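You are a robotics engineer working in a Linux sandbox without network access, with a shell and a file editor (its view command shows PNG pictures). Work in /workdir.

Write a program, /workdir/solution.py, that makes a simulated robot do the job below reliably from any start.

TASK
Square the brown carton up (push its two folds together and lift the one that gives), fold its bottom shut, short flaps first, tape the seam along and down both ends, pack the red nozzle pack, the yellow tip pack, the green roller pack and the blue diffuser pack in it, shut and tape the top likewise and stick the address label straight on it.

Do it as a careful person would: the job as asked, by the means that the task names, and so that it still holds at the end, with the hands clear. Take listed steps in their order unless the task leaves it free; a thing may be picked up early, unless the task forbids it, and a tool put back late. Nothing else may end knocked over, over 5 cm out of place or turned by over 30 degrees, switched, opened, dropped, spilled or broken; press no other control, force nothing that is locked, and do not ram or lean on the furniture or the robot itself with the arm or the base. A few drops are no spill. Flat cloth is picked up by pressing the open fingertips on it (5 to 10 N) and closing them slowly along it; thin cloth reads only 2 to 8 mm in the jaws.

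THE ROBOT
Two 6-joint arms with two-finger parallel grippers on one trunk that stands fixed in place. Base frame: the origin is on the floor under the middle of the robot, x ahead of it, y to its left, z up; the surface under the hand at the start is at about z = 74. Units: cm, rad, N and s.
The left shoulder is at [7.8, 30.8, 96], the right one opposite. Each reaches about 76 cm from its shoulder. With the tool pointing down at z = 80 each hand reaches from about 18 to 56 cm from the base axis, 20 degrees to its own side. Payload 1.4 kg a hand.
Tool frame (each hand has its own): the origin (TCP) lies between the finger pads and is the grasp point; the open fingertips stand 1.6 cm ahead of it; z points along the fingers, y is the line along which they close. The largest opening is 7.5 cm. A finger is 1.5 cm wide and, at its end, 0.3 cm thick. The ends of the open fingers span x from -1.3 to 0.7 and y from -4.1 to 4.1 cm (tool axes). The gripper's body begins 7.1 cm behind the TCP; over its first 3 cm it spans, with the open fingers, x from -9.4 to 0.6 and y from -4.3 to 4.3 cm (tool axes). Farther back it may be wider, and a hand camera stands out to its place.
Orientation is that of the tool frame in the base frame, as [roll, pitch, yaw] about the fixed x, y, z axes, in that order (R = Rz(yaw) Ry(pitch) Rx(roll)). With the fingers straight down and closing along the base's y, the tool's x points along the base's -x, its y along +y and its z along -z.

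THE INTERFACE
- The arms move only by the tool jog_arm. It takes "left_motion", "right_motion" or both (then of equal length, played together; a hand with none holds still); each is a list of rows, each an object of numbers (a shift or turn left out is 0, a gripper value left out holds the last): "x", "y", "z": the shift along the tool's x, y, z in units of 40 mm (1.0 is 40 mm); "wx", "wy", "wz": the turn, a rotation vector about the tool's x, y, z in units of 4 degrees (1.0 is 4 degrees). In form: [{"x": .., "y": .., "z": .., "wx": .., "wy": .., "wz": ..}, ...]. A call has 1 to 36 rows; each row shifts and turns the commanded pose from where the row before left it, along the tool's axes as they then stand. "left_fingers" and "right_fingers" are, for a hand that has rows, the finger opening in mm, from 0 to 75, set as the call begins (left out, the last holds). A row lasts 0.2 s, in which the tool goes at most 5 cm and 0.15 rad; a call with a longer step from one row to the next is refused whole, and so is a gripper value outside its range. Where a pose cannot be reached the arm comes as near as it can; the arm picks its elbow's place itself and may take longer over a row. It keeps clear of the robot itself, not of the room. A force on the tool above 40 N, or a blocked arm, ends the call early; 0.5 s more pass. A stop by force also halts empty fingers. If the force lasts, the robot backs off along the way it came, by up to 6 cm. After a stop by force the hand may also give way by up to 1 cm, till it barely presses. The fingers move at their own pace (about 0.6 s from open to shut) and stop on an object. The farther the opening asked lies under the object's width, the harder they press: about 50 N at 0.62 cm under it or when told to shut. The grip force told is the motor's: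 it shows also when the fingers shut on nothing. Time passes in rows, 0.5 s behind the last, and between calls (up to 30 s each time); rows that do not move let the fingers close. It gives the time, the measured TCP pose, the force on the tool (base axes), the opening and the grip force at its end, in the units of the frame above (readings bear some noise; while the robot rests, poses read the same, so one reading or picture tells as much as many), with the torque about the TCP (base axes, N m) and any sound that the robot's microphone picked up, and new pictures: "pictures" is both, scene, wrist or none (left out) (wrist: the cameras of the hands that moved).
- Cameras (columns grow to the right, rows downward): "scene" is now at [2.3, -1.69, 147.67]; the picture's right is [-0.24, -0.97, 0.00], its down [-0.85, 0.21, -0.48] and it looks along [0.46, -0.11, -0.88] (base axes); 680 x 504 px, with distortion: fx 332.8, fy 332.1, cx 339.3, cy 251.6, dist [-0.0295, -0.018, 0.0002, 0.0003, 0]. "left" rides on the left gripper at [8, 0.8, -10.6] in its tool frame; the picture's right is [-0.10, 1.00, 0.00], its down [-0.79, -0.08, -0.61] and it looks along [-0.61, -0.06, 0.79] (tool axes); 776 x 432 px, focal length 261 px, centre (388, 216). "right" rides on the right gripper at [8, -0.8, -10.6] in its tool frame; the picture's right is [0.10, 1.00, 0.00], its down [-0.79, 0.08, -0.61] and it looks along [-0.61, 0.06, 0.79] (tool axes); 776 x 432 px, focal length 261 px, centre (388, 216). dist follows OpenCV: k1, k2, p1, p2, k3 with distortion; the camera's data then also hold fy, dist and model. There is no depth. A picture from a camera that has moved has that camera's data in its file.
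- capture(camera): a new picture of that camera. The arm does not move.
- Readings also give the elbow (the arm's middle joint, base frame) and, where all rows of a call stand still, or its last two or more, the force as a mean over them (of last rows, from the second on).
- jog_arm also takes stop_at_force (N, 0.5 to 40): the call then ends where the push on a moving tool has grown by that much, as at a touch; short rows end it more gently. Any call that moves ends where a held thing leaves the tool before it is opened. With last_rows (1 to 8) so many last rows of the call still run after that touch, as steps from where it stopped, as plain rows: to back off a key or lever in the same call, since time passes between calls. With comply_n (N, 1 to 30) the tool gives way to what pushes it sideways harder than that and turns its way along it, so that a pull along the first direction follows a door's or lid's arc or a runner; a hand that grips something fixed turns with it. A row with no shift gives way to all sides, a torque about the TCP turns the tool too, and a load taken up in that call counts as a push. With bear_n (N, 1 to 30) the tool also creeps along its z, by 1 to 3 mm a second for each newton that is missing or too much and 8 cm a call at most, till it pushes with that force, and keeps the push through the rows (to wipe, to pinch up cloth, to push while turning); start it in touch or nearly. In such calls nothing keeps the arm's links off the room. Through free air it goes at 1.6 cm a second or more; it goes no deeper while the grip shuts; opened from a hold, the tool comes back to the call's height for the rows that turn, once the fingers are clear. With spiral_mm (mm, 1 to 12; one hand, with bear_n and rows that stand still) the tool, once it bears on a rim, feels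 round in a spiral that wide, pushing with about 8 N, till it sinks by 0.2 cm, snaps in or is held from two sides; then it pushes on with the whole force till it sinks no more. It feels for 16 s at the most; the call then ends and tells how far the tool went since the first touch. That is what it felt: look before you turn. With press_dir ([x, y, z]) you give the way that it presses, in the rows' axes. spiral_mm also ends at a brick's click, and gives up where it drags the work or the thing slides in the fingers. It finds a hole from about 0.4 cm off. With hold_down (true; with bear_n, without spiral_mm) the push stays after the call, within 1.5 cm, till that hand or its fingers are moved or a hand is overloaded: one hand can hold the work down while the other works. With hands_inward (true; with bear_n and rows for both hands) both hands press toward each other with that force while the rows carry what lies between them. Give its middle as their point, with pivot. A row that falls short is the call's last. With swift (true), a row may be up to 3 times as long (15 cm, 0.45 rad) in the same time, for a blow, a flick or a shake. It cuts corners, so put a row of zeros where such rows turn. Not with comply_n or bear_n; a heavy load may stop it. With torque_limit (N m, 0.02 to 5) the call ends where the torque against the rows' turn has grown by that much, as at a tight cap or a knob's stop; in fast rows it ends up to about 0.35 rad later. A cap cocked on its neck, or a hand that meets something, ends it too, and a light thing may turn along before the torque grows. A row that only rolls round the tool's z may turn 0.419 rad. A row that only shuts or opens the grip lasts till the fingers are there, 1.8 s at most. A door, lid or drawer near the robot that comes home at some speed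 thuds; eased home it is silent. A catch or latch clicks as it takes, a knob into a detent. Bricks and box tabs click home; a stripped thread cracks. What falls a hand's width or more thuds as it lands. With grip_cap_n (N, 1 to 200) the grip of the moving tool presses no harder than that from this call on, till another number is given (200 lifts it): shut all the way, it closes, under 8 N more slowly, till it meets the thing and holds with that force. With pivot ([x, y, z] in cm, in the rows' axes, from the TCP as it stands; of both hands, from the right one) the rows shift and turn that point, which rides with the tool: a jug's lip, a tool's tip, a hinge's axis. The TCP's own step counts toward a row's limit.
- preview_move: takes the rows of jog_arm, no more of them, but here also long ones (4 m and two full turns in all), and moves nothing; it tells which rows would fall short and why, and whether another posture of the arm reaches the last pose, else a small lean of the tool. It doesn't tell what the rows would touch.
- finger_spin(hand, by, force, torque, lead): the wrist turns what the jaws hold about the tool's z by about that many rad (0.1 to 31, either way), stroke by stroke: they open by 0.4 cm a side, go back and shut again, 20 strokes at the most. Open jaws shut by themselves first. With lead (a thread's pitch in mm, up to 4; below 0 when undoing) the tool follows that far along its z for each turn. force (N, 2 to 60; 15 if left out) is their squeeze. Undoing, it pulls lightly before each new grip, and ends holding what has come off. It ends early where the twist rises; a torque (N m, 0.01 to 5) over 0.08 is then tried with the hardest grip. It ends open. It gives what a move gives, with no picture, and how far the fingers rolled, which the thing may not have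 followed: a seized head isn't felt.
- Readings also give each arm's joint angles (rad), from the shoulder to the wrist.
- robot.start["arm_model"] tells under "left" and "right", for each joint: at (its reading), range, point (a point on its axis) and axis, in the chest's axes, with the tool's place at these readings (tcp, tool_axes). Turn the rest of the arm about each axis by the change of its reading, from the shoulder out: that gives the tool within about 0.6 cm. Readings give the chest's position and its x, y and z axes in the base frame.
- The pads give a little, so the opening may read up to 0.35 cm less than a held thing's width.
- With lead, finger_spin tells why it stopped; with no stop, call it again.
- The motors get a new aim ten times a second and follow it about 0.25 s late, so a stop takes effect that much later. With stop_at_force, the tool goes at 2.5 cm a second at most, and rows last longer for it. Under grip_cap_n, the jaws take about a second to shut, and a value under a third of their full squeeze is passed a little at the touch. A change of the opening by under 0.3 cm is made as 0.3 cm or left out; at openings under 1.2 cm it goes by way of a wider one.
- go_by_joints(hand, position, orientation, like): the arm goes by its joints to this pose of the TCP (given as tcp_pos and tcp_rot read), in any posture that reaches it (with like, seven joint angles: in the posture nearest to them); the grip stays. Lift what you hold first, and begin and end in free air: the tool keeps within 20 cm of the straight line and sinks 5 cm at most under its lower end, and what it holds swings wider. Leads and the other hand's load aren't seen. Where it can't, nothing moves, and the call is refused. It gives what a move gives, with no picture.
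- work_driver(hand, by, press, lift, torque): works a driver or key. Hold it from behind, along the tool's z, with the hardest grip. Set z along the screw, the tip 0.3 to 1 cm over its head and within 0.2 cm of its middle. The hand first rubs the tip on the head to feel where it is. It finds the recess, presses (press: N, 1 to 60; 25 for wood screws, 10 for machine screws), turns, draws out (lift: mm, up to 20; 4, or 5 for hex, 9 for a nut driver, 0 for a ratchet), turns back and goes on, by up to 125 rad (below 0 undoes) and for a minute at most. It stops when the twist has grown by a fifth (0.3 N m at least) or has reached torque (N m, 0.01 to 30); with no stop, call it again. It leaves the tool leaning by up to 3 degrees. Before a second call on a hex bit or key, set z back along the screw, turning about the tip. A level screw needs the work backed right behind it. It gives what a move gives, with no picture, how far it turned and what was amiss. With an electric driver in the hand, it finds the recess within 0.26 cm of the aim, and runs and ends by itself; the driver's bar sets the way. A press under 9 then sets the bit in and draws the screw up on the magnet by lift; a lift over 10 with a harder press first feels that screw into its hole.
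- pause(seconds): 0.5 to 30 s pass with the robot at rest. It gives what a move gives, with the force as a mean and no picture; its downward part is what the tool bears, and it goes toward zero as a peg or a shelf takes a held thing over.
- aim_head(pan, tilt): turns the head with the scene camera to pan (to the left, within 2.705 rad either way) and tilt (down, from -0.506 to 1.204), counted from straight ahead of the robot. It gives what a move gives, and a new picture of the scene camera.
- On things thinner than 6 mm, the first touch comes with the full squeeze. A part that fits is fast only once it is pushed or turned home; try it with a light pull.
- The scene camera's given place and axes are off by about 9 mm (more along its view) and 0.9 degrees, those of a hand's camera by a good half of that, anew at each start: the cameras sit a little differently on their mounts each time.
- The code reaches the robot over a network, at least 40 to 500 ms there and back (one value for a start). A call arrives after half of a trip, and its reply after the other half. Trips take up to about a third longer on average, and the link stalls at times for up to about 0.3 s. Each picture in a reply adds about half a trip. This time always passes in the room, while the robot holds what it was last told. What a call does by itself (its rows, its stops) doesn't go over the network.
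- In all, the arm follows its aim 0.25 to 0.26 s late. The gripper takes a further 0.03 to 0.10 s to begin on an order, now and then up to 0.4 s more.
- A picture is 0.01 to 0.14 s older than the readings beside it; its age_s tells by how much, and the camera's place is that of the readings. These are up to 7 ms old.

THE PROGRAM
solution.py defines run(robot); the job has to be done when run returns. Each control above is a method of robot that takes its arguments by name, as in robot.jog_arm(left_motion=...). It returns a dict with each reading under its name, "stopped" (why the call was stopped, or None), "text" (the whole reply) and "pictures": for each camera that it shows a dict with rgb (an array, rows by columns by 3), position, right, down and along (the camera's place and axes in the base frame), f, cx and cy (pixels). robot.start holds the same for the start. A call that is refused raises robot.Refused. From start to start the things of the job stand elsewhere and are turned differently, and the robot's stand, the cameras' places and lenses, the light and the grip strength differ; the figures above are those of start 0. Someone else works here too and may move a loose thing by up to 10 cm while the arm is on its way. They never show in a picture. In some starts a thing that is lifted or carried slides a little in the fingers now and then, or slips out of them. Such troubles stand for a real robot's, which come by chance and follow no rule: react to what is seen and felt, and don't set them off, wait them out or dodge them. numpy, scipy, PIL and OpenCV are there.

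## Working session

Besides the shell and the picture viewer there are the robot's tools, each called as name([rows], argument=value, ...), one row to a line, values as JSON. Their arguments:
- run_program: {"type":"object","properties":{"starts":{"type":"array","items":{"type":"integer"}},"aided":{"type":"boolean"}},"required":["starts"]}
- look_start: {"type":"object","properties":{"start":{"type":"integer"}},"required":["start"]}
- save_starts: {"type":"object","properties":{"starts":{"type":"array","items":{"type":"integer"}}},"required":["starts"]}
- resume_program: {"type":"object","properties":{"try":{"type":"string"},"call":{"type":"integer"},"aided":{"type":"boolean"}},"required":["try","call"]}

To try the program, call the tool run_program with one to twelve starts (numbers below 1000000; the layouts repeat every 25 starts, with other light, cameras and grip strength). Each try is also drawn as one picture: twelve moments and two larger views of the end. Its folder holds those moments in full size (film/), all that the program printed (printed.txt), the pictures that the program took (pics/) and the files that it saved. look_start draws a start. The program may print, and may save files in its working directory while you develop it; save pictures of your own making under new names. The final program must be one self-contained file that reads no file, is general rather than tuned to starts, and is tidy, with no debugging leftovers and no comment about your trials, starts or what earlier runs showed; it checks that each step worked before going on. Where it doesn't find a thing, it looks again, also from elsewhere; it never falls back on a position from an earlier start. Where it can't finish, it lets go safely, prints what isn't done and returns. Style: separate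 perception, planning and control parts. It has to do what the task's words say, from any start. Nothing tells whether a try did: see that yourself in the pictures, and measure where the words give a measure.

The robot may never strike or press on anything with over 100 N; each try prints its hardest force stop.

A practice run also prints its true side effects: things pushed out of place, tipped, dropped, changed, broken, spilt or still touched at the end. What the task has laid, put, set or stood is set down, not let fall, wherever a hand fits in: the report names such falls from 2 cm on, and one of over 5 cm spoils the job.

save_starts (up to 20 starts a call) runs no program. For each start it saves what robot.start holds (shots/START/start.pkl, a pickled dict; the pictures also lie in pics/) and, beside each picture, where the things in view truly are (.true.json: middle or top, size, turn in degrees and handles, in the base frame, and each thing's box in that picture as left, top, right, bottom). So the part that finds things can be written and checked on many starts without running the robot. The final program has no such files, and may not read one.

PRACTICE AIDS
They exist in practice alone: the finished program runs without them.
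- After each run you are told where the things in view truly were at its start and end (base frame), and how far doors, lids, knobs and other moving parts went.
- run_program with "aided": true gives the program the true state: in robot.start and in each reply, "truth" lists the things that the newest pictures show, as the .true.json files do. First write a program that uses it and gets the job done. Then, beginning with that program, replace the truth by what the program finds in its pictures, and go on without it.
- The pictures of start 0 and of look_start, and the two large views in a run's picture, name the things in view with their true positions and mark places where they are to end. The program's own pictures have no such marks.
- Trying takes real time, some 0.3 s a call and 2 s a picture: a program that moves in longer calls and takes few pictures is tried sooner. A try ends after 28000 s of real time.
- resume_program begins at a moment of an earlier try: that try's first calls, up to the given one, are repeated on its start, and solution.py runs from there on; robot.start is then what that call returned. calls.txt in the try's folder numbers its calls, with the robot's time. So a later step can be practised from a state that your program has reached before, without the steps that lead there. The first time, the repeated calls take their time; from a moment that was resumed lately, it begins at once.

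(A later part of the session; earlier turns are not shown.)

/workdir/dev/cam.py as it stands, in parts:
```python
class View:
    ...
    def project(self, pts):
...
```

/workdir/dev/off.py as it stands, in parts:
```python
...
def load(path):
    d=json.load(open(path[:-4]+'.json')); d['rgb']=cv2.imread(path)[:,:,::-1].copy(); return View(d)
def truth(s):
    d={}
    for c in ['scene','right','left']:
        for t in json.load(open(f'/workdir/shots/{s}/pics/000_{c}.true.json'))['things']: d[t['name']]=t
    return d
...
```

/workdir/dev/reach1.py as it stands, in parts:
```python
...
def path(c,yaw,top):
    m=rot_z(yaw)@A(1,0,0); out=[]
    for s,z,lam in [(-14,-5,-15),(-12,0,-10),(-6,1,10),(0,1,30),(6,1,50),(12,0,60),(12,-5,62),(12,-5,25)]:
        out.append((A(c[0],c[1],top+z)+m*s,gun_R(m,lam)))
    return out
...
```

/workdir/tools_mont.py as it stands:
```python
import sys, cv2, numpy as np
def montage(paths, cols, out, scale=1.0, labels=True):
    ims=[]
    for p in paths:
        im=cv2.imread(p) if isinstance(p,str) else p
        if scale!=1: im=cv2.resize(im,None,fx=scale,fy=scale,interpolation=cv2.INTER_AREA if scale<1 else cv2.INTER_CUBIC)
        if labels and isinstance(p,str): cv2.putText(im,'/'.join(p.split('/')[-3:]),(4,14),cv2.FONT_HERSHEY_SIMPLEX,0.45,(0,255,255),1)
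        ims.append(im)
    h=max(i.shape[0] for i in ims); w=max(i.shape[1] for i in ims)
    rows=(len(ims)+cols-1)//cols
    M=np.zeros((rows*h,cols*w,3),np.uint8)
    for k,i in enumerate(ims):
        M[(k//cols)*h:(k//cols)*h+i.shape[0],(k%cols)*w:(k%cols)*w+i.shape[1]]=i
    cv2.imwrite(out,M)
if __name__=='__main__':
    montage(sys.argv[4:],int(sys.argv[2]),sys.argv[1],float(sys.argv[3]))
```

```bash
cd /workdir && cat dev/rig.py dev/s_fold.py dev/s_clamp.py
```

```text
np.set_printoptions(precision=2, suppress=True, linewidth=170)
import pickle


class Rig(Arms):
    """dev: logging and truth"""
    def __init__(self, robot):
        super().__init__(robot)
        self.T = {}; self.n = 0; self.log = []; self.tlog = []; self.quiet = True
        self.note(robot.start)

    def send(self, paths, fingers, options):
        ok = super().send(paths, fingers, options)
        self.n += 1
        self.log.append((self.n, {s: tuple(a) for s, a in self.aim.items()}, {k: v for k, v in self.reply.items() if k != 'pictures'}))
        pickle.dump(self.log, open('log.pkl', 'wb'))
        self.note(self.reply)
        if not ok: print('#%d NOT WHOLE' % self.n, self.reply['stopped'], [l for l in self.reply['text'].split('\n') if 'reach' in l])
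        if not self.quiet:
            for s in paths: self.report(s)
        return ok

    def move(self, goals, **k):
        for s, g in goals.items():
            m = [solve_joints(s, p) for p in (g if isinstance(g, list) else [g])]
            i = int(np.argmin([x[1] for x in m]))
            if m[i][1] < 0: print('!! unreachable #%d' % (self.n + 1), s, i, len(m), round(m[i][1], 2), m[i][0])
        return super().move(goals, **k)

    def report(self, s):
        p, R = self.pose(s)
        print('#%d' % self.n, s[0], p.round(1), 'e', (p - self.aim[s].p).round(1), np.degrees(turn_of(R @ self.aim[s].R.T)).round(0), 'F', self.force(s), 'g', self.opening(s), self.reply.get('sound') or '')

    def pause(self, seconds):
        super().pause(seconds); self.n += 1

    def note(self, x):
        if x.get('truth'):
            self.T.update({t['name'].replace('brown carton ', ''): t for t in x['truth']})
            self.tlog.append((self.n, x['truth']))
            pickle.dump(self.tlog, open('truth.pkl', 'wb'))
            self.fresh = [t['name'].replace('brown carton ', '') for t in x['truth']]

    def snap(self, tag='', cam='scene', show=True):
        x = self.robot.capture(camera=cam)
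        self.n += 1
        self.note(x)
        if show and x.get('truth'):
            c = self.T.get('brown carton')
            names = {'left wall': 'th'}
            print('  #%d' % self.n, tag, c and (c['centre'], c['yaw'], c['tilt']), ' '.join('%s=%.0f' % (names.get(k) or k[0] + k.split()[1][0].upper(), self.T[k]['now']) for k in sorted(self.fresh) if 'now' in self.T[k] and (k == 'left wall' or ('flap' in k and abs(self.T[k]['now']) > 1))))
        return x

    def by(self, side, *d):
        return shifted(self.aim[side], vec(*d))

    def blocks(self):
        out = [block(t['centre'], t['yaw'], t['size']) for k, t in self.T.items() if 'pack' in k or ('gun' in k and t['centre'][2] < 79 and not len(self.load['right']))]
        if 'address label' in self.T:
            t = self.T['address label']; out.append(block(vec(*t['centre'][:2], 77.75) + rot_z(t['yaw']) @ vec(0, 1.4, 0), t['yaw'], (12, 14.5, 7.5)))
        return out


def seq(items):
    return {s: [i[s] for i in items] for s in items[0]}


def flaps_line(r, tag):
    c = r.T['brown carton']; i = r.T.get('left wall', {'now': 0, 'centre': [0, 0, 0]}); j = r.T.get('right wall', i)
    print(r.n, tag, c['centre'], i['centre'][2], j['centre'][2], c['yaw'] + 90, c['tilt'], 'th', i['now'], ' '.join('%s=%.0f' % (k[0] + k.split()[1][0].upper(), r.T[k]['now']) for k in sorted(r.T) if 'flap' in k and abs(r.T[k]['now']) > 2.5),
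          *[x for s in SIDES for x in (r.point(s).round(1), exerted(s, r.aim[s], r.pose(s), r.point(s)).round(1))])


def standing(r):
    if 'dry' not in r.reply and ('right wall' not in r.fresh or 'left wall' not in r.fresh) or 'right wall' not in r.T:
        c = r.T['brown carton']; R = rot_z(c['yaw'] + 90)
        return Pose(vec(*c['centre'][:2], TABLE) + R @ vec(7.67, -0.3, 0), R)
    i = r.T['left wall']; j = r.T['right wall']
    p = (vec(*i['centre']) + j['centre']) / 2; d = vec(*i['centre']) - j['centre']
    return Pose(vec(p[0], p[1], TABLE), rot_z(wrap(math.degrees(math.atan2(d[1], d[0])) - 90, 180)))


def best_lean(side, box, points, pitch=40, yaw=90):
    options = [(min(reach_margin(side, *[placing(p, box.R @ pointing(a, INWARD[side] * b)) for p in points]), 0.1) - 0.001 * (abs(a - pitch) + abs(b - yaw)), a, b)
               for a in range(pitch - 10, pitch + 26, 5) for b in range(yaw - 60, yaw + 1, 10)]
    m, a, b = max(options); print(side, 'lean', round(m, 3), a, b)
    return box.R @ pointing(a, INWARD[side] * b)


def fold_short(r, top, holds=(3,), over=145):
    box = standing(r); W = lambda x, y, z: box.p + box.R @ vec(x, y, z)
    def tip(s, a, rad=6.0): return W(0, -INWARD[s] * (11.15 - rad * sin(a) + 0.9 * cos(a)), top + rad * cos(a) + 0.4 * sin(a))
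    def axes(s, a): return box.R @ pointing(np.interp(a, (60, 130), (40, 24)), INWARD[s] * 90)
    at = lambda a: {s: placing(tip(s, a), axes(s, a)) for s in SIDES}
    def pushing(a):
        F = 3.5 * min(a / 50, 1)
        return {s: bearing(s, at(a)[s], tip(s, a), box.R @ vec(0, INWARD[s] * cos(a), -sin(a)) * F) for s in SIDES}
    for s in SIDES:
        r.travel(s, at(-30)[s], r.blocks() + [Block(W(0, 0, (top + 7.8) / 2), box.R, vec(7.85, 11.35, (top + 7.8) / 2))], 0.0)
    r.settle(at(-30))
    for h in holds:
        r.move(seq([pushing(a) for a in (0, 20, 40, 60, 80, 100, 120, over)]), step=1.2); r.snap(show=False); flaps_line(r, 'in')
        r.settle(at(over)); flaps_line(r, 'settled'); print(tip('left', over), tip('right', over))
        r.pause(h)
        r.move(seq([at(a) for a in (120, 100, 80, 60, 30)]), step=1.2); r.snap(show=False); flaps_line(r, 'rest %s' % h)
    r.move(at(-30))


def solid_of(r, top, high=7.5):
    box = standing(r)
    return r.blocks() + [Block(box.p + UP * (top + high) / 2, box.R, vec(7.85, 11.35, (top + high) / 2))]


def fold_one(r, top, s, F=8.0, hold=6):
    o = SIDES[s == 'left']
    box = standing(r); W = lambda x, y, z: box.p + box.R @ vec(x, y, z)
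    D = lambda x, y, z: box.R @ vec(x, y, z)
    m = INWARD[s]
    def tip(a):
        rad = np.interp(a, (45, 90), (5.6, 5.0))
        return W(m * (7.7 - rad * sin(a) + 0.5 * cos(a)), 0.5 * m, top + rad * cos(a) + 0.3 * sin(a))
    R = box.R @ pointing(45, m * 55)
    def pushing(a, f):
        d = np.interp(a, (0, 15, 75, 90), (10, 12, 68, 90))
        return bearing(s, placing(tip(a), R), tip(a), D(-m * cos(d), 0, -sin(d)) * f)
    wall = W(-8.2, -1.0, top - 1.5) if o == 'left' else W(8.8, 1.5, top - 2.0)
    Rb = box.R @ (pointing(55, -35) if o == 'left' else pointing(50, 75))
    brace = lambda f: bearing(o, placing(wall, Rb), wall, D(m * f, 0, 0))
    start = {o: shifted(brace(0), D(-2 * m, 0, 0)), s: shifted(pushing(0, 0), D(m * (2.5 + 0.5 * m), 0, 0.5))}
    for h in (s, o): r.travel(h, start[h], solid_of(r, top, 7.5), 0.0)
    r.settle(start)
    for a, f in ((0, 2), (15, 6 - 0.7 * m), (30, 7.2 - 0.7 * m), (45, F), (60, F), (75, F), (90, 10)):
        r.move({o: brace(0.85 * f * cos(a)), s: pushing(a, f)}, step=0.8); r.snap(show=False); flaps_line(r, '%s a%d' % (s, a))
    r.pause(hold)
    r.move({s: [pushing(a, 0) for a in (75, 55, 35)] + [shifted(pushing(30, 0), D(m * 1.5, 0, 1.5))], o: start[o]}, step=1.5); r.snap(show=False); flaps_line(r, 'rest')


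def straddle(r, top, s0=3.0, F=20):
    box = standing(r); W = lambda x, y, z: box.p + box.R @ vec(x, y, z)
    R = box.R @ pointing(40, -90)
    at = lambda z, f: bearing('left', placing(W(0, s0, top + z), R), W(0, s0, top + z), -UP * f)
    r.travel('left', at(6.5, 0), solid_of(r, top, 5), 7.5)
    r.settle({'left': at(6.5, 0)})
    for z, f in ((3, 6), (1.5, 14), (0.3, F)):
        r.move({'left': at(z, f)}, step=0.8); r.snap(show=False); flaps_line(r, 'hold %s' % z)
    r.grip('left', 4.0); r.snap(show=False); flaps_line(r, 'narrow')


GRASP = Pose(vec(-5.8, -1.75, -0.8), pointing(-12, 180))
ROLLER = vec(14.15, -5.05, 0)


def gun_balls():
    pts = [(3.75 + 3 * cos(a), 0.85 + 3 * sin(a), 0, 3.0) for a in range(0, 360, 60)] + [(14.15, -5.05, z, 1.3) for z in (-1.7, 1.7)] + [(11.5, -2.8, 0, 2.8)] + [(x, -1.75, 0, 1.6) for x in (-14, -11, -8)]
    pts = np.array(pts, float)
    return np.column_stack([(pts[:, :3] - GRASP.p) @ GRASP.R, pts[:, 3]])


def fetch_gun(r, top):
    g = r.T['red tape gun']; Rg = rot_z(g['yaw']); P = vec(*g['centre']) + Rg @ GRASP.p
    turn = next(t for t in range(0, 30, 2) if reach_margin('right', *[Pose(P + UP * z, rot_z(t) @ Rg @ GRASP.R) for z in (0, 10)]) > 0.03)
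    R = rot_z(turn) @ Rg @ GRASP.R; print('gun', g['centre'], g['yaw'], 'turn', turn)
    r.travel('right', Pose(P + UP * 7, R), solid_of(r, top, 0), 7.5)
    r.settle({'right': Pose(P + UP * 7, R)})
    r.move({'right': r.by('right', 0, 0, -7)}, step=1.5); r.settle({'right': Pose(P, R)})
    r.grip('right', 0, grip_cap_n=200); r.report('right')
    r.move({'right': r.by('right', 0, 0, 10)}, step=1.5); r.snap(show=False); print(r.T['red tape gun'])
    r.load['right'] = gun_balls()
    return P, R


def gun_axes(m, lam):
    h = np.cross(UP, m); x = -(UP * cos(lam) + m * sin(lam))
    return np.column_stack([x, np.cross(h, x), h])


def gun_pose(box, s, z, lam, F=(0, 0), x=0.0):
    m = box.R[:, 1]; R = gun_axes(m, lam); o = box.p + box.R @ vec(x, s, z)
    pose = Pose(o + R @ (GRASP.p - ROLLER), R @ GRASP.R)
    a = bearing('right', pose, o + R @ vec(-12, 4, 0), UP * 5.0)
    b = bearing('right', pose, o, m * F[0] + UP * F[1])
    return Pose(a.p + b.p - pose.p, a.R @ pose.R.T @ b.R)


def gun_line(r, box, tag):
    p, R = r.pose('right'); Rg = R @ GRASP.R.T; o = p + Rg @ (ROLLER - GRASP.p)
    g = r.T['red tape gun']; b = standing(r)
    print(r.n, tag, 'roller', (box.R.T @ (o - box.p)).round(1), 'true c - read c', (vec(*g['centre']) - (p - Rg @ GRASP.p)).round(1), 'box', b.p[:2].round(1), r.T['brown carton']['yaw'], r.T['brown carton']['tilt'],
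          ' '.join('%s=%.0f' % (k[0] + k.split()[1][0].upper(), r.T[k]['now']) for k in sorted(r.T) if 'flap' in k and k[0] in 'fb' and abs(r.T[k]['now']) > 2.5),
          'F', exerted('right', r.aim['right'], r.pose('right'), o).round(1), [k for k in r.fresh if 'tape' in k and 'gun' not in k], r.log[-1][2].get('heard') or '')


def read_roller(r):
    p, R = r.pose('right')
    return p + R @ GRASP.R.T @ (ROLLER - GRASP.p)


def true_gun(r):
    g = r.T['red tape gun']; c = vec(*g['centre']); Rg = r.pose('right').R @ GRASP.R.T
    a, b = unit(Rg @ vec(-9.35, -1.75, 0)), unit(vec(*g['handles'][0]) - c)
    return Pose(c, turned_by(np.cross(a, b)) @ Rg)


def true_roller(r):
    g = true_gun(r)
    return g.p + g.R @ ROLLER


def gun_line(r, box, tag):
    o = read_roller(r); b = standing(r); g = true_gun(r); x = box.R.T @ g.R[:, 0]; z = box.R.T @ g.R[:, 2]
    F = exerted('right', r.aim['right'], r.pose('right'), o)
    w = exerted('right', bearing('right', r.pose('right'), o + g.R @ vec(-12, 4, 0), UP * 5.0), r.pose('right'), o)
    print(r.n, tag, 'true', (box.R.T @ (true_roller(r) - box.p)).round(1), 'off', (box.R.T @ (true_roller(r) - o)).round(1), 'lam %.0f roll %.0f yaw %.0f' % (np.degrees(np.arctan2(-x[1], -x[2])), np.degrees(np.arcsin(z[2])), np.degrees(np.arcsin(-z[1]))), 'box', b.p[:2].round(1), r.T['brown carton']['yaw'], r.T['brown carton']['tilt'],
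          ' '.join('%s=%.0f' % (k[0] + k.split()[1][0].upper(), r.T[k]['now']) for k in sorted(r.T) if 'flap' in k and k[0] in 'fb' and abs(r.T[k]['now']) > 3.5),
          'F', (box.R.T @ (F - w)).round(1), [k for k in r.fresh if 'tape' in k and 'gun' not in k] or '', r.log[-1][2].get('heard') or '')


Hold = namedtuple("Hold", "pitch lean")


def squeeze_pose(side, frame, hold, gap=0.0, force=0.0, load=0.0):
    forward, inward = rot_y(-hold.pitch), INWARD[side] * LEFT
    R = tool_axes(forward @ -UP * cos(hold.lean) + inward * sin(hold.lean), forward @ -AHEAD)
    point = frame.p - frame.R @ inward * (11.35 + gap)
    pose = placing(point, frame.R @ R, vec(0.0, 0.3 * INWARD[side], 1.6))
    return bearing(side, pose, point, frame.R @ inward * force + UP * load) if force else pose


def plan_holds(frames, solid, blocks, F, opening):
    holds = {}
    for s in SIDES:
        best = []; hand = hand_balls(s, opening)
        for lean in (24, 30, 40, 50, 60):
            for pitch in range(-30, 100, 10):
                h = Hold(pitch, lean)
                poses = [squeeze_pose(s, f, h, 0, F) for f in frames] + [squeeze_pose(s, f, h, 3) for f in (frames[0], frames[-1])]
                m = reach_margin(s, *poses)
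                if m < -0.3: continue
                balls = arm_balls(s, squeeze_pose(s, frames[0], h), hand)
                room = min([clearance(balls[balls[:, 3] > 0], solid) + 1] + [clearance(arm_balls(s, p, hand), blocks + [TABLE_BLOCK]) for p in poses])
                best.append((round(min(m, 0.2, (room - 1.0) / 10), 3) - 0.0005 * abs(lean - 40) - 0.0001 * abs(pitch - 30), round(m, 2), round(float(room), 1), h))
        holds[s] = max(best)[-1]
        print(s, max(best))
    return holds


def squeeze_along(r, frames, solid, F=5, watch=False, opening=0.0):
    H = plan_holds(frames, solid, r.blocks(), F, opening)
    at = lambda f, gap, force=0: {s: squeeze_pose(s, f, H[s], gap, force) for s in SIDES}
    for s in SIDES: r.travel(s, at(frames[0], 3)[s], solid + r.blocks(), opening)
    r.settle(at(frames[0], 3))
    r.move(seq([at(frames[0], 0), at(frames[0], -0.4, F)]), step=1, turn=3)
    if watch:
        for f in frames[1:]:
            r.move(at(f, -0.4, F), step=1, turn=3); r.snap(show=False); flaps_line(r, 'sq')
    else:
        r.move(seq([at(f, -0.4, F) for f in frames[1:]]), step=1, turn=3)
    r.move(seq([at(frames[-1], 0), at(frames[-1], 3)]), step=1, turn=3); r.snap(show=False); flaps_line(r, 'shifted')


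def yaw_of(R):
    return math.degrees(math.atan2(R[1, 0], R[0, 0]))


def shift_box(r, top, x, y, yaw, high=5, F=5, watch=False):
    box = standing(r); C = box.p + UP * (top - 4.5); y0 = yaw_of(box.R)
    E = vec(x, y, C[2])
    frames = [Pose(C + (E - C) * t, rot_z(y0 + (yaw - y0) * t)) for t in np.linspace(0, 1, 4)]
    squeeze_along(r, frames, solid_of(r, top, high)[-1:], F, watch)
```

```bash
cd /workdir && cat dev/s_tape.py dev/s_roll2.py dev/s_pack.py dev/e27.py
```

```text
def hold_down(r, box, top, avoid, F=15):
    def full(side, pose, hand):
        pl = arm_chain(side, solve_joints(side, pose)[0])[0]
        return np.vstack([arm_balls(side, pose, hand)] + [np.r_[pl[1] + (pl[2] - pl[1]) * t, 4.0] for t in (.25, .5, .75)])
    G = np.vstack([full('right', p, r.hand('right')[::2]) for p in avoid]); LH = hand_balls('left', 0)
    best = []
    for px, ps in ((3.5, -3), (3.5, -1), (3.5, 1)):
        pt = box.p + box.R @ vec(px, ps, top)
        for pitch in (30, 40, 50):
            for az in range(-115, -30, 15):
                pose = placing(pt, pointing(pitch, az))
                m = reach_margin('left', pose, bearing('left', pose, pt, -UP * F), shifted(pose, UP * 3))
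                if m > 0.03: best.append((round(ball_clearance(full('left', pose, LH), G), 1), round(m, 2), px, ps, pitch, az))
    _, _, px, ps, pitch, az = max(best); print('hold', max(best))
    pt = box.p + box.R @ vec(px, ps, top); pose = placing(pt, pointing(pitch, az))
    r.travel('left', shifted(pose, UP * 3), solid_of(r, top, 0), 0.0, keep=2.0)
    for f in (F / 2, F): r.move({'left': bearing('left', pose, pt, -UP * f)}, step=1.0)


def tape(r, top):
    box = standing(r)
    r.travel('right', gun_pose(box, -16, top - 5, -10), solid_of(r, top, 0)); r.snap(show=False); gun_line(r, box, 'ready')
    fix = vec(0, 0, 0); drift = vec(0, 0, 0)
    dry = 'dry' in r.reply
    true = lambda: box.R.T @ ((read_roller(r) if dry else true_roller(r)) - box.p)
    def go(s, z, lam, F=(0, 0), pic=False, step=0.6, learn=(0, 0, 0), show=True):
        r.move({'right': gun_pose(box, s + fix[1] + drift[1], z + fix[2] + drift[2], lam, F, fix[0] + drift[0])}, step=step, turn=4); r.snap(show=False)
        if show: gun_line(r, box, '%.1f %.1f %s' % (s, z, F))
        if pic: r.snap(cam='left', show=False)
        if not dry:
            drift[:] += learn * (vec(0, s, z) - true())
            fix[:] = box.R.T @ (read_roller(r) - true_roller(r))
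    go(-15, top - 6.5, -10, show=False)
    go(-14, top - 6.5, -10, learn=vec(.7, .5, .5))
    go(-12.55, top - 6.5, -10, (5, 0))
    go(-12.55, top - 0.5, -10, (4, 0), learn=vec(.5, 0, 0))
    for k in range(8):
        go(-12.55, top + 0.4 * k, -10, (3.5, 0))
        if true()[1] > -11.6: break
    drift[1:] = 0
    go(-10, top + 1.2, -10, (0, -5), learn=vec(.7, 0, 0))
    go(-7, top + 1.2, -5, (0, -6), learn=vec(.7, 0, 0))
    go(-4, top + 1.2, 0, (0, -6), learn=vec(.5, 0, 0))
    r.move({'left': [r.pose('left'), shifted(r.pose('left'), box.R @ vec(2, 2, 4))]}, step=1.2)
    r.travel('left', Pose(vec(42, 38, 98), pointing(55, -70)), solid_of(r, top, 0))
    go(0, top + 1.2, 15, (0, -6), learn=vec(.5, 0, 0))
    go(4, top + 1.2, 35, (0, -6), learn=vec(.5, 0, 0))
    go(7.5, top + 1.2, 52, (0, -6), learn=vec(.5, 0, 0))
    hold_down(r, box, top, [gun_pose(box, s, z, lam) for s, z, lam in ((8, top + 1.2, 55), (12.5, top, 55), (12.5, top - 6, 55), (13, top - 6, 25))])
    go(11, top + 1.2, 52, (0, -6), learn=vec(.5, 0, 0))
    for k in range(8):
        go(12 + 0.5 * k, top + 1.2, 52, (0, -5))
        if true()[2] < top + 0.3: break
    z = true()[2] if not dry else top - 2
    go(12.55, z, 52, (-5, 0))
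    go(12.55, top - 4, 52, (-5, 0), learn=vec(.5, 0, 0))
    go(12.55, top - 7, 52, (-5, 0))
    for lam in (40, 32, 24, 17):
        go(12.55, top - 7, lam, (-4, 0))
        if r.log[-1][2].get('heard') == 'snap': break
    go(15.5, top - 6, lam)
    r.move({'left': [r.pose('left'), shifted(r.pose('left'), vec(0, 3, 5))]}, step=1.2)
    r.travel('left', Pose(vec(42, 38, 98), pointing(55, -70)), solid_of(r, top, 0))


def carton_line(r, tag):
    out = [r.n, tag]
    for k in ('brown carton', 'left wall', 'right wall', 'back wall'):
        if k in r.fresh: out += [k[0], r.T[k]['centre']]
    c = r.T['brown carton']
    print(*out, c['yaw'], c['tilt'], 'th', r.T['left wall']['now'], *[x for s in SIDES for x in (r.point(s).round(1), exerted(s, r.aim[s], r.pose(s), r.point(s)).round(1))], r.reply.get('heard') or '')


def roll_frames(start, end, ahead, turn):
    """start, end: poses of the point between the fingers; ahead: how far the far face lies ahead of it."""
    high = start.p[2] - TABLE
    y0, y1 = yaw_of(start.R), yaw_of(end.R)
    corner = lambda a: vec(ahead * cos(a) - high * sin(a), 0, -ahead * sin(a) - high * cos(a))
    edge = vec(*end.p[:2], TABLE) + end.R @ vec(-high, 0, 0)
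    landed = lambda a: edge - end.R @ corner(a)
    frames = [start]
    for t in np.linspace(0, 1, 7):
        p = start.p + (landed(turn) - start.p) * t
        frames.append(Pose(vec(p[0], p[1], TABLE + 1.5 - corner(turn * t)[2]), rot_z(y0 + (y1 - y0) * t) @ rot_y(turn * t)))
    return frames + [Pose(landed(a) - UP * d, end.R @ rot_y(turn)) for a, d in ((turn, 0), (45 + turn / 2, 0.3), (90, 0.3))]


def plan_roll(start, end, ahead, blocks, F):
    for turn in (90, 85, 80, 75, 70, 65):
        frames = roll_frames(start, end, ahead, turn); holds = {}
        for s in SIDES:
            best = []; hand = hand_balls(s, 0)
            for lean in (35, 45, 55):
                for pitch in range(50, 95, 5):
                    h = Hold(pitch, lean)
                    poses = [squeeze_pose(s, f, h, 0, F) for f in frames[::3]] + [squeeze_pose(s, f, h, 2.5) for f in (frames[0], frames[-1])]
                    m = reach_margin(s, *poses)
                    if m < 0: continue
                    room = min(clearance(arm_balls(s, p, hand), blocks + [TABLE_BLOCK]) for p in poses)
                    best.append((round(min(m, 0.15, (room - 1.0) / 10), 3) - 0.0005 * abs(lean - 45), round(m, 2), round(float(room), 1), h))
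            holds[s] = max(best) if best else (-1,)
        if min(h[0] for h in holds.values()) > 0.03: break
    print(turn, holds)
    return frames, {s: holds[s][-1] for s in SIDES}


def roll(r, start, end, ahead, solid, F=8):
    frames, H = plan_roll(start, end, ahead, r.blocks(), F)
    at = lambda f, gap, force=0: {s: squeeze_pose(s, f, H[s], gap, force, 0.5) for s in SIDES}
    for s in SIDES: r.travel(s, at(frames[0], 2.5)[s], solid + r.blocks(), 0.0, keep=2.0)
    r.settle(at(frames[0], 2.5))
    r.move(seq([at(frames[0], 0), at(frames[0], -0.4, F)]), step=1, turn=3); r.snap(show=False); carton_line(r, 'grip')
    for k in (1, 4, 7):
        r.move(seq([at(f, -0.4, F) for f in frames[max(k - 2, 1):k + 1]]), step=1.2, turn=3.5); r.snap(show=False); carton_line(r, k)
    r.move(seq([at(f, -0.4, F) for f in frames[8:]]), step=0.8, turn=3); r.snap(show=False); carton_line(r, 'down')
    r.move(seq([at(frames[-1], 0), at(frames[-1], 2.5)]), step=1, turn=3); r.snap(show=False); carton_line(r, 'free')


def put_gun(r, P, R, solid):
    held = lambda z: bearing('right', Pose(P + UP * z, R), P + R @ GRASP.R.T @ vec(8, 1, 0), UP * 5.0)
    r.travel('right', held(8), solid)
    r.move({'right': held(2)}, step=1.5); r.report('right')
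    r.move({'right': [held(0), Pose(P - UP * 0.3, R)]}, step=0.5); r.report('right')
    r.grip('right', 7.5); r.load['right'] = np.zeros((0, 4))
    r.move({'right': r.by('right', 0, 0, 8)}, step=2); r.snap(show=False); print(r.T['red tape gun'], r.reply.get('heard'))


def walls_of(box, high=17.85):
    return [Block(box.p + box.R @ vec(x, y, high / 2), box.R, vec(a, b, high / 2)) for x, y, a, b in ((7.67, 0, 0.2, 11.3), (-7.67, 0, 0.2, 11.3), (0, 11.15, 7.8, 0.2), (0, -11.15, 7.8, 0.2))]


def pack_one(r, name, across, lean, level):
    box = standing(r); solid = [Block(box.p + UP * 9, box.R, vec(7.85, 11.35, 9))]
    for look in range(3):
        t = r.T[name]; size = t['size']; c = vec(*t['centre'][:2], 76.4)
        others = [block(k['centre'], k['yaw'], k['size']) for n, k in r.T.items() if 'pack' in n and n != name]
        long = t['yaw']; length, width = size[:2]
        best = []
        for az in (long, long + 180) + ((long + 90, long + 270) if length < 5 else ()):
            for pitch in (15, 22, 30, 38, 45):
                pose = Pose(c + rot_z(az) @ vec(length / 2 - 1.6, 0, 0), pointing(pitch, az))
                m = reach_margin('left', pose, shifted(pose, UP * 6))
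                room = clearance(arm_balls('left', pose, hand_balls('left', 7.5)), others + solid)
                best.append((round(min(m, 0.1, room / 10) - 0.002 * abs(pitch - 22), 3), pitch, az, pose))
        m, pitch, az, pose = max(best, key=lambda b: b[0]); print(name, size, m, pitch, az)
        r.travel('left', shifted(pose, UP * 5), r.blocks() + solid, 7.5)
        r.settle({'left': shifted(pose, UP * 5)}); r.snap(cam='left', show=False)
        if norm(vec(*r.T[name]['centre']) - t['centre']) < 0.5: break
    r.move({'left': r.by('left', 0, 0, -5)}, step=1.5); r.grip('left', 0, grip_cap_n=20); r.report('left')
    r.load['left'] = np.array([np.r_[pose.R.T @ (c - UP * 0.9 + rot_z(az) @ vec(d, 0, 0) - pose.p), width / 2] for d in (-length / 4, length / 4)])
    r.move({'left': r.by('left', 0, 0, 6)}, step=2)
    def at(x, z, lean, pitch, room):
        R = rot_y(-lean) @ pointing(pitch, -90)
        return Pose(box.p + box.R @ vec(x, 9.0 - room - (R @ CAMERA_HEAD)[1], z), box.R @ R)
    way = [at(0, 22, 0, 36, 1.8), at(0, 11.5, 0, 36, 1.8), at(across, level + 6.5, lean, 12, 0.5), at(across, level + 3.6, lean, 12, 0.3)]
    print('room', [round(float(clearance(arm_balls('left', p, hand_balls('left', width + 0.8)), walls_of(box))), 1) for p in way], reach_margin('left', *way))
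    r.travel('left', way[0], others + solid, keep=2.0); r.settle({'left': way[0]}); r.snap(show=False); r.snap(cam='left', show=False)
    r.move({'left': way[1:]}, step=1.2, turn=4); r.report('left'); r.snap(cam='left', show=False); print(r.T[name]['centre'], r.T[name]['tilt'], standing(r).p)
    r.grip('left', r.opening('left') + 0.9); r.load['left'] = np.zeros((0, 4))
    r.move({'left': way[-2::-1]}, step=1.5, turn=5); r.snap(show=False); r.snap(cam='left', show=False); print(r.T[name]['centre'], r.T[name]['tilt'], r.T[name]['yaw'], standing(r).p)


def standing(r):
    i = r.T['left wall']; j = r.T.get('right wall', r.T['back wall'])
    if 'dry' in r.reply and 'BOX' in globals(): return BOX
    c = r.T['brown carton']; R = rot_z(wrap(c['yaw'] + 90, 180))
    if 'right wall' not in r.fresh or 'left wall' not in r.fresh:
        return Pose(vec(*c['centre'][:2], TABLE) + R @ vec(7.67 if c['centre'][2] > 83 else -7.67, 0, 0), R)
    p = (vec(*i['centre']) + j['centre']) / 2
    return Pose(vec(p[0], p[1], TABLE), R)
BOX = Pose(vec(43.9, -3.2, 74), np.eye(3))
def run(robot):
    r = Rig(robot)
    r.T.update({'red nozzle pack': {'centre': [46.7, 44.9, 75.5], 'size': [8.0, 5.4, 3.0], 'yaw': 2.0, 'tilt': 0}, 'yellow tip pack': {'centre': [56.4, 34.1, 75.4], 'size': [6.2, 4.2, 2.8], 'yaw': -1.0, 'tilt': 0}, 'green roller pack': {'centre': [36.5, 44.6, 75.6], 'size': [4.6, 4.6, 3.2], 'yaw': -177.0, 'tilt': 0}, 'blue diffuser pack': {'centre': [55.5, 44.7, 75.5], 'size': [7.2, 3.6, 3.0], 'yaw': -175.0, 'tilt': 0}})
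    r.pause(0.5); r.snap(show=False)
    solid = [block((43.9, -3.2, 83), 0, (15.7, 22.7, 18))]
    r.travel('right', Pose(vec(25, -42, 98), pointing(10, -30)), solid)
    r.travel('left', Pose(vec(25, 45, 100), pointing(10, 30)), solid); r.snap(show=False); r.snap(cam='left', show=False)
    print({k: t['centre'] for k, t in r.T.items() if 'pack' in k})
    for name, across, lean, level in (('red nozzle pack', -2.7, -7, 0), ('yellow tip pack', 4.0, 12, 0), ('green roller pack', -2.9, -7, 3.0), ('blue diffuser pack', 4.0, 12, 2.8)):
        pack_one(r, name, across, lean, level)
    r.travel('left', Pose(vec(25, 45, 100), pointing(10, 30)), solid); r.snap(show=False)
    fold_short(r, 9.85, holds=(15,), over=143)
    fold_one(r, 10.2, 'right'); fold_one(r, 10.2, 'left')
    shift_box(r, 10.2, 44, -7, 57, F=7)
    if 'dry' in r.reply: globals()['BOX'] = Pose(vec(44, -7, 74), rot_z(57))
    straddle(r, 10.2)
    P, R = fetch_gun(r, 10.2)
    tape(r, 10.45)
    put_gun(r, P, R, solid_of(r, 10.45, 0))
    r.travel('right', Pose(vec(25, -42, 98), pointing(10, -30)), solid_of(r, 10.45, 0)); r.snap()
```

```bash
cd /workdir && ls runs/069_start5 runs/069_start5/pics | tail -30; tail -5 runs/069_start5/calls.txt; python3 - <<'E'
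import pickle
t=pickle.load(open('runs/069_start5/truth.pkl','rb'))
for x in t[-1][1]: print(x)
E
cat shots/5/pics/000_scene.true.json | python3 -c "
import json,sys
d=json.load(sys.stdin)
for x in (d if isinstance(d,list) else d.get('things',d)): print(x)
"; cat sc.py; cat dev/off.py dev/cam.py; cat mk.sh; cat dry.py
```

```text
531_scene.json
531_scene.png
533_scene.json
533_scene.png
535_scene.json
535_scene.png
540_scene.json
540_scene.png
542_scene.json
542_scene.png
544_scene.json
544_scene.png
546_scene.json
546_scene.png
548_scene.json
548_scene.png
550_scene.json
550_scene.png
552_scene.json
552_scene.png
554_scene.json
554_scene.png
556_scene.json
556_scene.png
558_scene.json
558_scene.png
567_scene.json
567_scene.png
569_scene.json
569_scene.png
508 919.8 s jog_arm
509 921.4 s jog_arm
510 921.4 s capture
511 925.5 s jog_arm
512 925.6 s capture
{'name': 'brown carton', 'centre': [49.9, -0.9, 79.2], 'size': [22.0, 10.1, 0.4], 'yaw': -38.0, 'tilt': 90, 'foot_top_z': [74.2, 84.3]}
{'name': 'address label', 'centre': [67.2, 13.6, 81.5], 'size': [7.6, 11.4, 0.0], 'yaw': -99.0, 'tilt': 0, 'foot_top_z': [81.4, 81.6]}
{'name': 'red tape gun', 'centre': [54.5, -40.4, 76.9], 'size': [30.7, 12.5, 5.8], 'yaw': 44.0, 'tilt': 0, 'foot_top_z': [74.0, 79.8], 'handles': [[49.0, -48.2, 76.9]]}
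{'name': 'brown carton back wall', 'centre': [40.1, -12.7, 79.2], 'moves': 'turns', 'axis': [0.0, 0.0, -1.0], 'pivot': [48.9, -19.4, 79.2], 'now': 88.6, 'shut_open': [90.0, 0.0]}
{'name': 'brown carton back top flap', 'centre': [42.5, -9.7, 84.3], 'handles': [[44.3, -7.4, 84.2]], 'moves': 'turns', 'axis': [-0.79, 0.62, 0.0], 'pivot': [40.1, -12.7, 84.3], 'now': 90.5, 'shut_open': [90.0, 0.0]}
{'name': 'brown carton right top flap', 'centre': [50.9, -11.3, 83.6], 'handles': [[48.6, -9.4, 83.4]], 'moves': 'turns', 'axis': [-0.64, -0.77, 0.0], 'pivot': [53.8, -13.7, 83.9], 'now': 94.1, 'shut_open': [90.0, 0.0]}
{'name': 'brown carton left wall', 'centre': [36.2, 0.1, 79.2], 'moves': 'turns', 'axis': [0.0, 0.0, -1.0], 'pivot': [31.5, -5.8, 79.2], 'now': 91.4, 'shut_open': [90.0, 0.0]}
{'name': 'brown carton left top flap', 'centre': [39.1, -2.3, 83.3], 'handles': [[41.4, -4.2, 82.9]], 'moves': 'turns', 'axis': [0.64, 0.77, 0.0], 'pivot': [36.2, 0.1, 83.9], 'now': 98.9, 'shut_open': [90.0, 0.0]}
{'name': 'label feeder', 'centre': [69.8, 13.2, 77.7], 'size': [12.0, 11.8, 7.5], 'yaw': -99.0, 'tilt': 0, 'foot_top_z': [74.0, 81.5]}
{'name': 'brown carton back bottom flap', 'centre': [42.5, -9.7, 74.2], 'handles': [[47.1, -9.6, 74.2]], 'moves': 'turns', 'axis': [0.79, -0.62, 0.0], 'pivot': [40.1, -12.7, 74.2], 'now': 90.0, 'shut_open': [90.0, 0.0]}
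{'name': 'brown carton right wall', 'centre': [53.8, -13.7, 79.2], 'moves': 'turns', 'axis': [0.0, 0.0, -1.0], 'pivot': [58.4, -7.8, 79.2], 'now': 91.4, 'shut_open': [90.0, 0.0]}
{'name': 'brown carton front top flap', 'centre': [47.5, -3.9, 84.3], 'handles': [[45.7, -6.2, 84.2]], 'moves': 'turns', 'axis': [0.79, -0.62, 0.0], 'pivot': [49.9, -0.9, 84.3], 'now': 90.5, 'shut_open': [90.0, 0.0]}
{'name': 'brown carton', 'centre': [43.0, -13.4, 74.2], 'size': [22.0, 10.1, 0.4], 'yaw': -96.0, 'tilt': 0, 'foot_top_z': [74.0, 74.3]}
{'name': 'red nozzle pack', 'centre': [39.0, 21.1, 75.5], 'size': [8.0, 5.4, 3.0], 'yaw': -96.0, 'tilt': 0, 'foot_top_z': [74.0, 77.0], 'box': [254, 260, 295, 291]}
{'name': 'brown carton inside', 'top': [38.5, -13.0, 81.8], 'size': [20.8, 13.8], 'yaw': -96.0}
{'name': 'yellow tip pack', 'centre': [34.0, 10.4, 75.4], 'size': [6.2, 4.2, 2.8], 'yaw': -117.0, 'tilt': 0, 'foot_top_z': [74.0, 76.8], 'box': [299, 284, 331, 316]}
{'name': 'green roller pack', 'centre': [51.1, 8.7, 75.6], 'size': [4.6, 4.6, 3.2], 'yaw': 92.0, 'tilt': 0, 'foot_top_z': [74.0, 77.2], 'box': [321, 229, 341, 252]}
{'name': 'blue diffuser pack', 'centre': [47.7, 25.8, 75.5], 'size': [7.2, 3.6, 3.0], 'yaw': -115.0, 'tilt': 0, 'foot_top_z': [74.0, 77.0], 'box': [248, 231, 281, 259]}
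{'name': 'address label', 'centre': [67.2, 13.6, 81.5], 'size': [7.6, 11.4, 0.0], 'yaw': -99.0, 'tilt': 0, 'foot_top_z': [81.4, 81.6], 'box': [302, 162, 340, 196]}
{'name': 'brown carton left bottom flap', 'centre': [34.9, -9.1, 74.8], 'handles': [[31.7, -11.2, 74.9]], 'moves': 'turns', 'axis': [-0.1, -0.99, 0.03], 'pivot': [38.7, -9.4, 74.8], 'now': 0.0, 'shut_open': [90.0, 0.0], 'box': [365, 287, 431, 329]}
{'name': 'brown carton front bottom flap', 'centre': [34.1, -12.5, 74.2], 'handles': [[31.5, -8.7, 74.2]], 'moves': 'turns', 'axis': [0.1, 1.0, 0.0], 'pivot': [37.9, -12.9, 74.2], 'now': 0.0, 'shut_open': [90.0, 0.0], 'box': [365, 301, 460, 338]}
{'name': 'brown carton left wall', 'centre': [43.3, -9.9, 74.8], 'moves': 'turns', 'axis': [-1.0, 0.1, 0.0], 'pivot': [42.6, -17.4, 74.9], 'now': 2.0, 'shut_open': [90.0, 0.0], 'box': [369, 255, 435, 298]}
{'name': 'brown carton back bottom flap', 'centre': [32.7, -27.5, 75.1], 'handles': [[29.4, -30.7, 75.1]], 'moves': 'turns', 'axis': [-0.1, -1.0, 0.0], 'pivot': [36.5, -27.8, 75.1], 'now': 0.0, 'shut_open': [90.0, 0.0], 'box': [431, 299, 530, 351]}
{'name': 'brown carton back wall', 'centre': [41.5, -28.3, 75.1], 'moves': 'turns', 'axis': [-1.0, 0.1, 0.0], 'pivot': [40.4, -39.3, 74.9], 'now': 178.0, 'shut_open': [90.0, 0.0], 'box': [431, 263, 529, 320]}
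{'name': 'brown carton left top flap', 'centre': [51.8, -10.7, 74.8], 'handles': [[54.7, -11.0, 74.8]], 'moves': 'turns', 'axis': [0.1, 0.99, -0.03], 'pivot': [48.0, -10.4, 74.8], 'now': 0.0, 'shut_open': [90.0, 0.0], 'box': [377, 232, 434, 264]}
{'name': 'brown carton front top flap', 'centre': [51.8, -14.3, 74.2], 'handles': [[54.8, -14.5, 74.2]], 'moves': 'turns', 'axis': [-0.1, -1.0, 0.0], 'pivot': [48.0, -13.9, 74.2], 'now': 0.0, 'shut_open': [90.0, 0.0]}
{'name': 'brown carton back top flap', 'centre': [50.4, -29.2, 75.1], 'handles': [[53.3, -29.5, 75.1]], 'moves': 'turns', 'axis': [0.1, 1.0, 0.0], 'pivot': [46.6, -28.8, 75.1], 'now': 0.0, 'shut_open': [90.0, 0.0], 'box': [436, 247, 523, 279]}
{'name': 'red tape gun', 'centre': [56.8, -42.5, 76.9], 'size': [30.7, 12.5, 5.8], 'yaw': 15.0, 'tilt': 0, 'foot_top_z': [74.0, 79.8], 'handles': [[48.2, -46.5, 76.9]], 'box': [497, 210, 571, 295]}
#!/usr/bin/env python3
# usage: sc.py run cam cols scale x0,y0,x1,y1 [indices...]
import sys,glob,cv2
from tools_mont import montage
d=glob.glob('/workdir/runs/%03d_*'%int(sys.argv[1]))[0]
fs=sorted(glob.glob(d+'/pics/*_%s.png'%sys.argv[2])) if sys.argv[2]!='film' else sorted(glob.glob(d+'/film/*.png'))
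if len(sys.argv)>6: fs=[fs[int(i)] for i in sys.argv[6:]]
ims=[]
for f in fs:
    im=cv2.imread(f)
    if sys.argv[2] in('left','right'): im=cv2.rotate(im,cv2.ROTATE_180)
    if sys.argv[5]!='-':
        x0,y0,x1,y1=map(int,sys.argv[5].split(',')); im=im[y0:y1,x0:x1]
    k=float(sys.argv[4]); im=cv2.resize(im,None,fx=k,fy=k,interpolation=cv2.INTER_CUBIC if k>1 else cv2.INTER_AREA)
    cv2.putText(im,f.split('/')[-1][:-4],(4,14),cv2.FONT_HERSHEY_SIMPLEX,0.45,(0,255,255),1); ims.append(im)
montage(ims,int(sys.argv[3]),'/workdir/v/m.png')
import sys,json,pickle,glob,os
sys.path.insert(0,'/workdir/dev'); sys.path.insert(0,'/workdir')
from kin import *
from tools_mont import montage
exec(open('/workdir/dev/cam.py').read())
np.set_printoptions(precision=2,suppress=True,linewidth=170)
def load(path):
    d=json.load(open(path[:-4]+'.json')); d['rgb']=cv2.imread(path)[:,:,::-1].copy(); return View(d)
def truth(s):
    d={}
    for c in ['scene','right','left']:
        for t in json.load(open(f'/workdir/shots/{s}/pics/000_{c}.true.json'))['things']: d[t['name']]=t
    return d
def box_edges(c,size,yaw):
    R=rot_z(yaw); E=[]
    S=[np.array([a,b,cc]) for a in(-1,1) for b in (-1,1) for cc in (-1,1)]
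    for i in range(8):
        for j in range(i):
            if np.abs(S[i]-S[j]).sum()==2: E.append([np.array(c)+R@(S[k]*np.array(size)/2) for k in (i,j)])
    return E
def draw(im,v,E,col=(0,255,0),k=1):
    for a,b in E:
        P=np.linspace(a,b,12); ok=((P-v.pos)@v.R[:,2])>1
        p=(v.project(P[ok])+0.5)*k-0.5
        if len(p)>1: cv2.polylines(im,[np.round(p*8).astype(np.int32)],False,col,1,cv2.LINE_AA,3)
def bgr(v,k=1):
    return cv2.resize(v.rgb[:,:,::-1].copy(),None,fx=k,fy=k,interpolation=cv2.INTER_CUBIC)
def rectify(v,origin,R,xr,yr,z,k=30):
    xs=np.arange(xr[0],xr[1],1/k); ys=np.arange(yr[1],yr[0],-1/k)
    X,Y=np.meshgrid(xs,ys); P=np.stack([X,Y,0*X],-1)@R.T+np.array([origin[0],origin[1],z])
    p=v.project(P).astype(np.float32)
    im=cv2.remap(v.rgb[:,:,::-1].copy(),p[...,0],p[...,1],cv2.INTER_CUBIC)
    for x in range(int(np.ceil(xr[0])),int(xr[1])+1):
        for y in range(int(np.ceil(yr[0])),int(yr[1])+1):
            cv2.circle(im,(int((x-xr[0])*k),int((yr[1]-y)*k)),3 if x%5==0 and y%5==0 else 1,(255,255,0) if x or y else (255,0,255),-1)
    return im
class View:
    """One picture with its camera model."""

    def __init__(self, pic):
        self.rgb = np.asarray(pic["rgb"]) if "rgb" in pic else None
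        self.pos = np.array(pic["position"], float)
        axes = np.column_stack([pic["right"], pic["down"], pic["along"]]).astype(float)
        self.R = Rot.from_matrix(axes).as_matrix()
        self.K = np.array([[pic["f"], 0, pic["cx"]], [0, pic.get("fy", pic["f"]), pic["cy"]], [0, 0, 1.0]])
        self.dist = np.array(pic.get("dist", np.zeros(5)), float)

    def project(self, pts):
        c = (np.asarray(pts, float) - self.pos) @ self.R
        z = np.maximum(c[..., 2], 1e-3)
        x, y = c[..., 0] / z, c[..., 1] / z
        k1, k2, p1, p2, k3 = self.dist
        r2 = np.minimum(x * x + y * y, 2.5)
        g = 1 + r2 * (k1 + r2 * (k2 + r2 * k3))
        xd = x * g + 2 * p1 * x * y + p2 * (r2 + 2 * x * x)
        yd = y * g + p1 * (r2 + 2 * y * y) + 2 * p2 * x * y
        return np.stack([self.K[0, 0] * xd + self.K[0, 2], self.K[1, 1] * yd + self.K[1, 2]], -1)

    def rays(self, px):
        px = np.asarray(px, float)
        n = cv2.undistortPoints(px.reshape(-1, 1, 2), self.K, self.dist).reshape(-1, 2)
        return (np.column_stack([n, np.ones(len(n))]) @ self.R.T).reshape(px.shape[:-1] + (3,))

    def at_height(self, px, z):
        d = self.rays(px)
        return self.pos + d * ((z - self.pos[2]) / d[..., 2])[..., None]
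cd /workdir; cat src/a_geometry.py dev/cam.py src/c_planning.py src/d_control.py dev/rig.py "$@" | sed 's/Rot\.from/Rotation.from/g' > solution.py
#!/usr/bin/env python3
# dry.py START [RUN CALL]: runs solution.py on a kinematic stand-in that only follows the rows
import sys,pickle,json,glob,os,numpy as np
from scipy.spatial.transform import Rotation as Rot
s=int(sys.argv[1]); st=pickle.load(open(f'/workdir/shots/{s}/start.pkl','rb'))
tr={}
for c in ['scene','right','left']:
    for t in json.load(open(f'/workdir/shots/{s}/pics/000_{c}.true.json'))['things']: tr[t['name']]=t
st['truth']=list(tr.values())
if len(sys.argv)>2:
    log=pickle.load(open(glob.glob('/workdir/runs/%03d_*/log.pkl'%int(sys.argv[2]))[0],'rb'))
    k=int(sys.argv[3]) if len(sys.argv)>3 else 10**9
    for n,_,x in log:
        if n<=k:
            st.update(x)
    import re
    d=glob.glob('/workdir/runs/%03d_*/'%int(sys.argv[2]))[0]
    if os.path.exists(d+'truth.pkl'):
        for n,T in pickle.load(open(d+'truth.pkl','rb')):
            if n<=k+1: tr.update({t['name']:t for t in T})
    if os.environ.get('CARTON'):
        x,y,yaw=map(float,os.environ['CARTON'].split(',')); tr['brown carton'].update(centre=[x,y,74.2],yaw=yaw)
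    st['truth']=list(tr.values())
class R:
    class Refused(Exception): pass
    start=st
    def __init__(s): s.x=dict(st,dry=1)
    def jog_arm(s,**k):
        s.x=dict(s.x); s.x['stopped']=None; s.x['text']=''
        for h in ('left','right'):
            p=np.array(s.x[h+'_tcp_pos'],float); Q=Rot.from_euler('xyz',s.x[h+'_tcp_rot'])
            for r in k.get(h+'_motion',[]):
                p=p+Q.apply([4*r.get(a,0) for a in 'xyz']); Q=Q*Rot.from_rotvec(np.radians([4*r.get('w'+a,0) for a in 'xyz']))
            s.x[h+'_tcp_pos']=p.tolist(); s.x[h+'_tcp_rot']=Q.as_euler('xyz').tolist()
            if h+'_fingers' in k: s.x[h+'_finger_gap']=k[h+'_fingers']/10
        return s.x
    def capture(s,**k): return s.x
    def pause(s,**k): return s.x
os.makedirs('/tmp/dry',exist_ok=True); os.chdir('/tmp/dry')
g={}; exec(open('/workdir/solution.py').read(),g); g['run'](R())
```

```bash
cd /workdir && mkdir -p v && python3 - <<'E'
import sys; sys.path.insert(0,'dev')
from off import *
ims=[]
for s in (5,0,4,9,12,20):
    v=load(f'shots/{s}/pics/000_scene.png'); T=truth(s)
    t=T['address label']; print(s,t['centre'],t['yaw'],T.get('label feeder'))
    p=v.project(np.array(t['centre'])); x,y=int(p[0]),int(p[1])
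    im=v.rgb[max(y-45,0):y+55,x-60:x+60,::-1]
    ims.append(cv2.resize(im,None,fx=4,fy=4,interpolation=cv2.INTER_CUBIC))
montage(ims,3,'v/m.png')
E
grep -l "label feeder" runs/*/pics/*left*.json 2>/dev/null | head -3; ls runs/069_start5/pics | grep left | head -30
```

```text
5 [67.2, 13.6, 81.5] -99.0 None
0 [73.7, -6.7, 81.5] -87.0 None
4 [59.0, 13.0, 81.5] -90.0 {'name': 'label feeder', 'centre': [61.6, 13.0, 77.7], 'size': [12.0, 11.8, 7.5], 'yaw': -90.0, 'tilt': 0, 'foot_top_z': [74.0, 81.5], 'box': [332, 251, 406, 325]}
9 [58.0, 14.9, 81.5] -103.0 None
12 [74.3, 3.9, 81.5] -77.0 None
20 [69.0, 8.0, 81.5] -90.0 None
360_left.json
360_left.png
363_left.json
363_left.png
371_left.json
371_left.png
373_left.json
373_left.png
377_left.json
377_left.png
380_left.json
380_left.png
387_left.json
387_left.png
389_left.json
389_left.png
393_left.json
393_left.png
396_left.json
396_left.png
398_left.json
398_left.png
407_left.json
407_left.png
409_left.json
409_left.png
413_left.json
413_left.png
416_left.json
416_left.png
```

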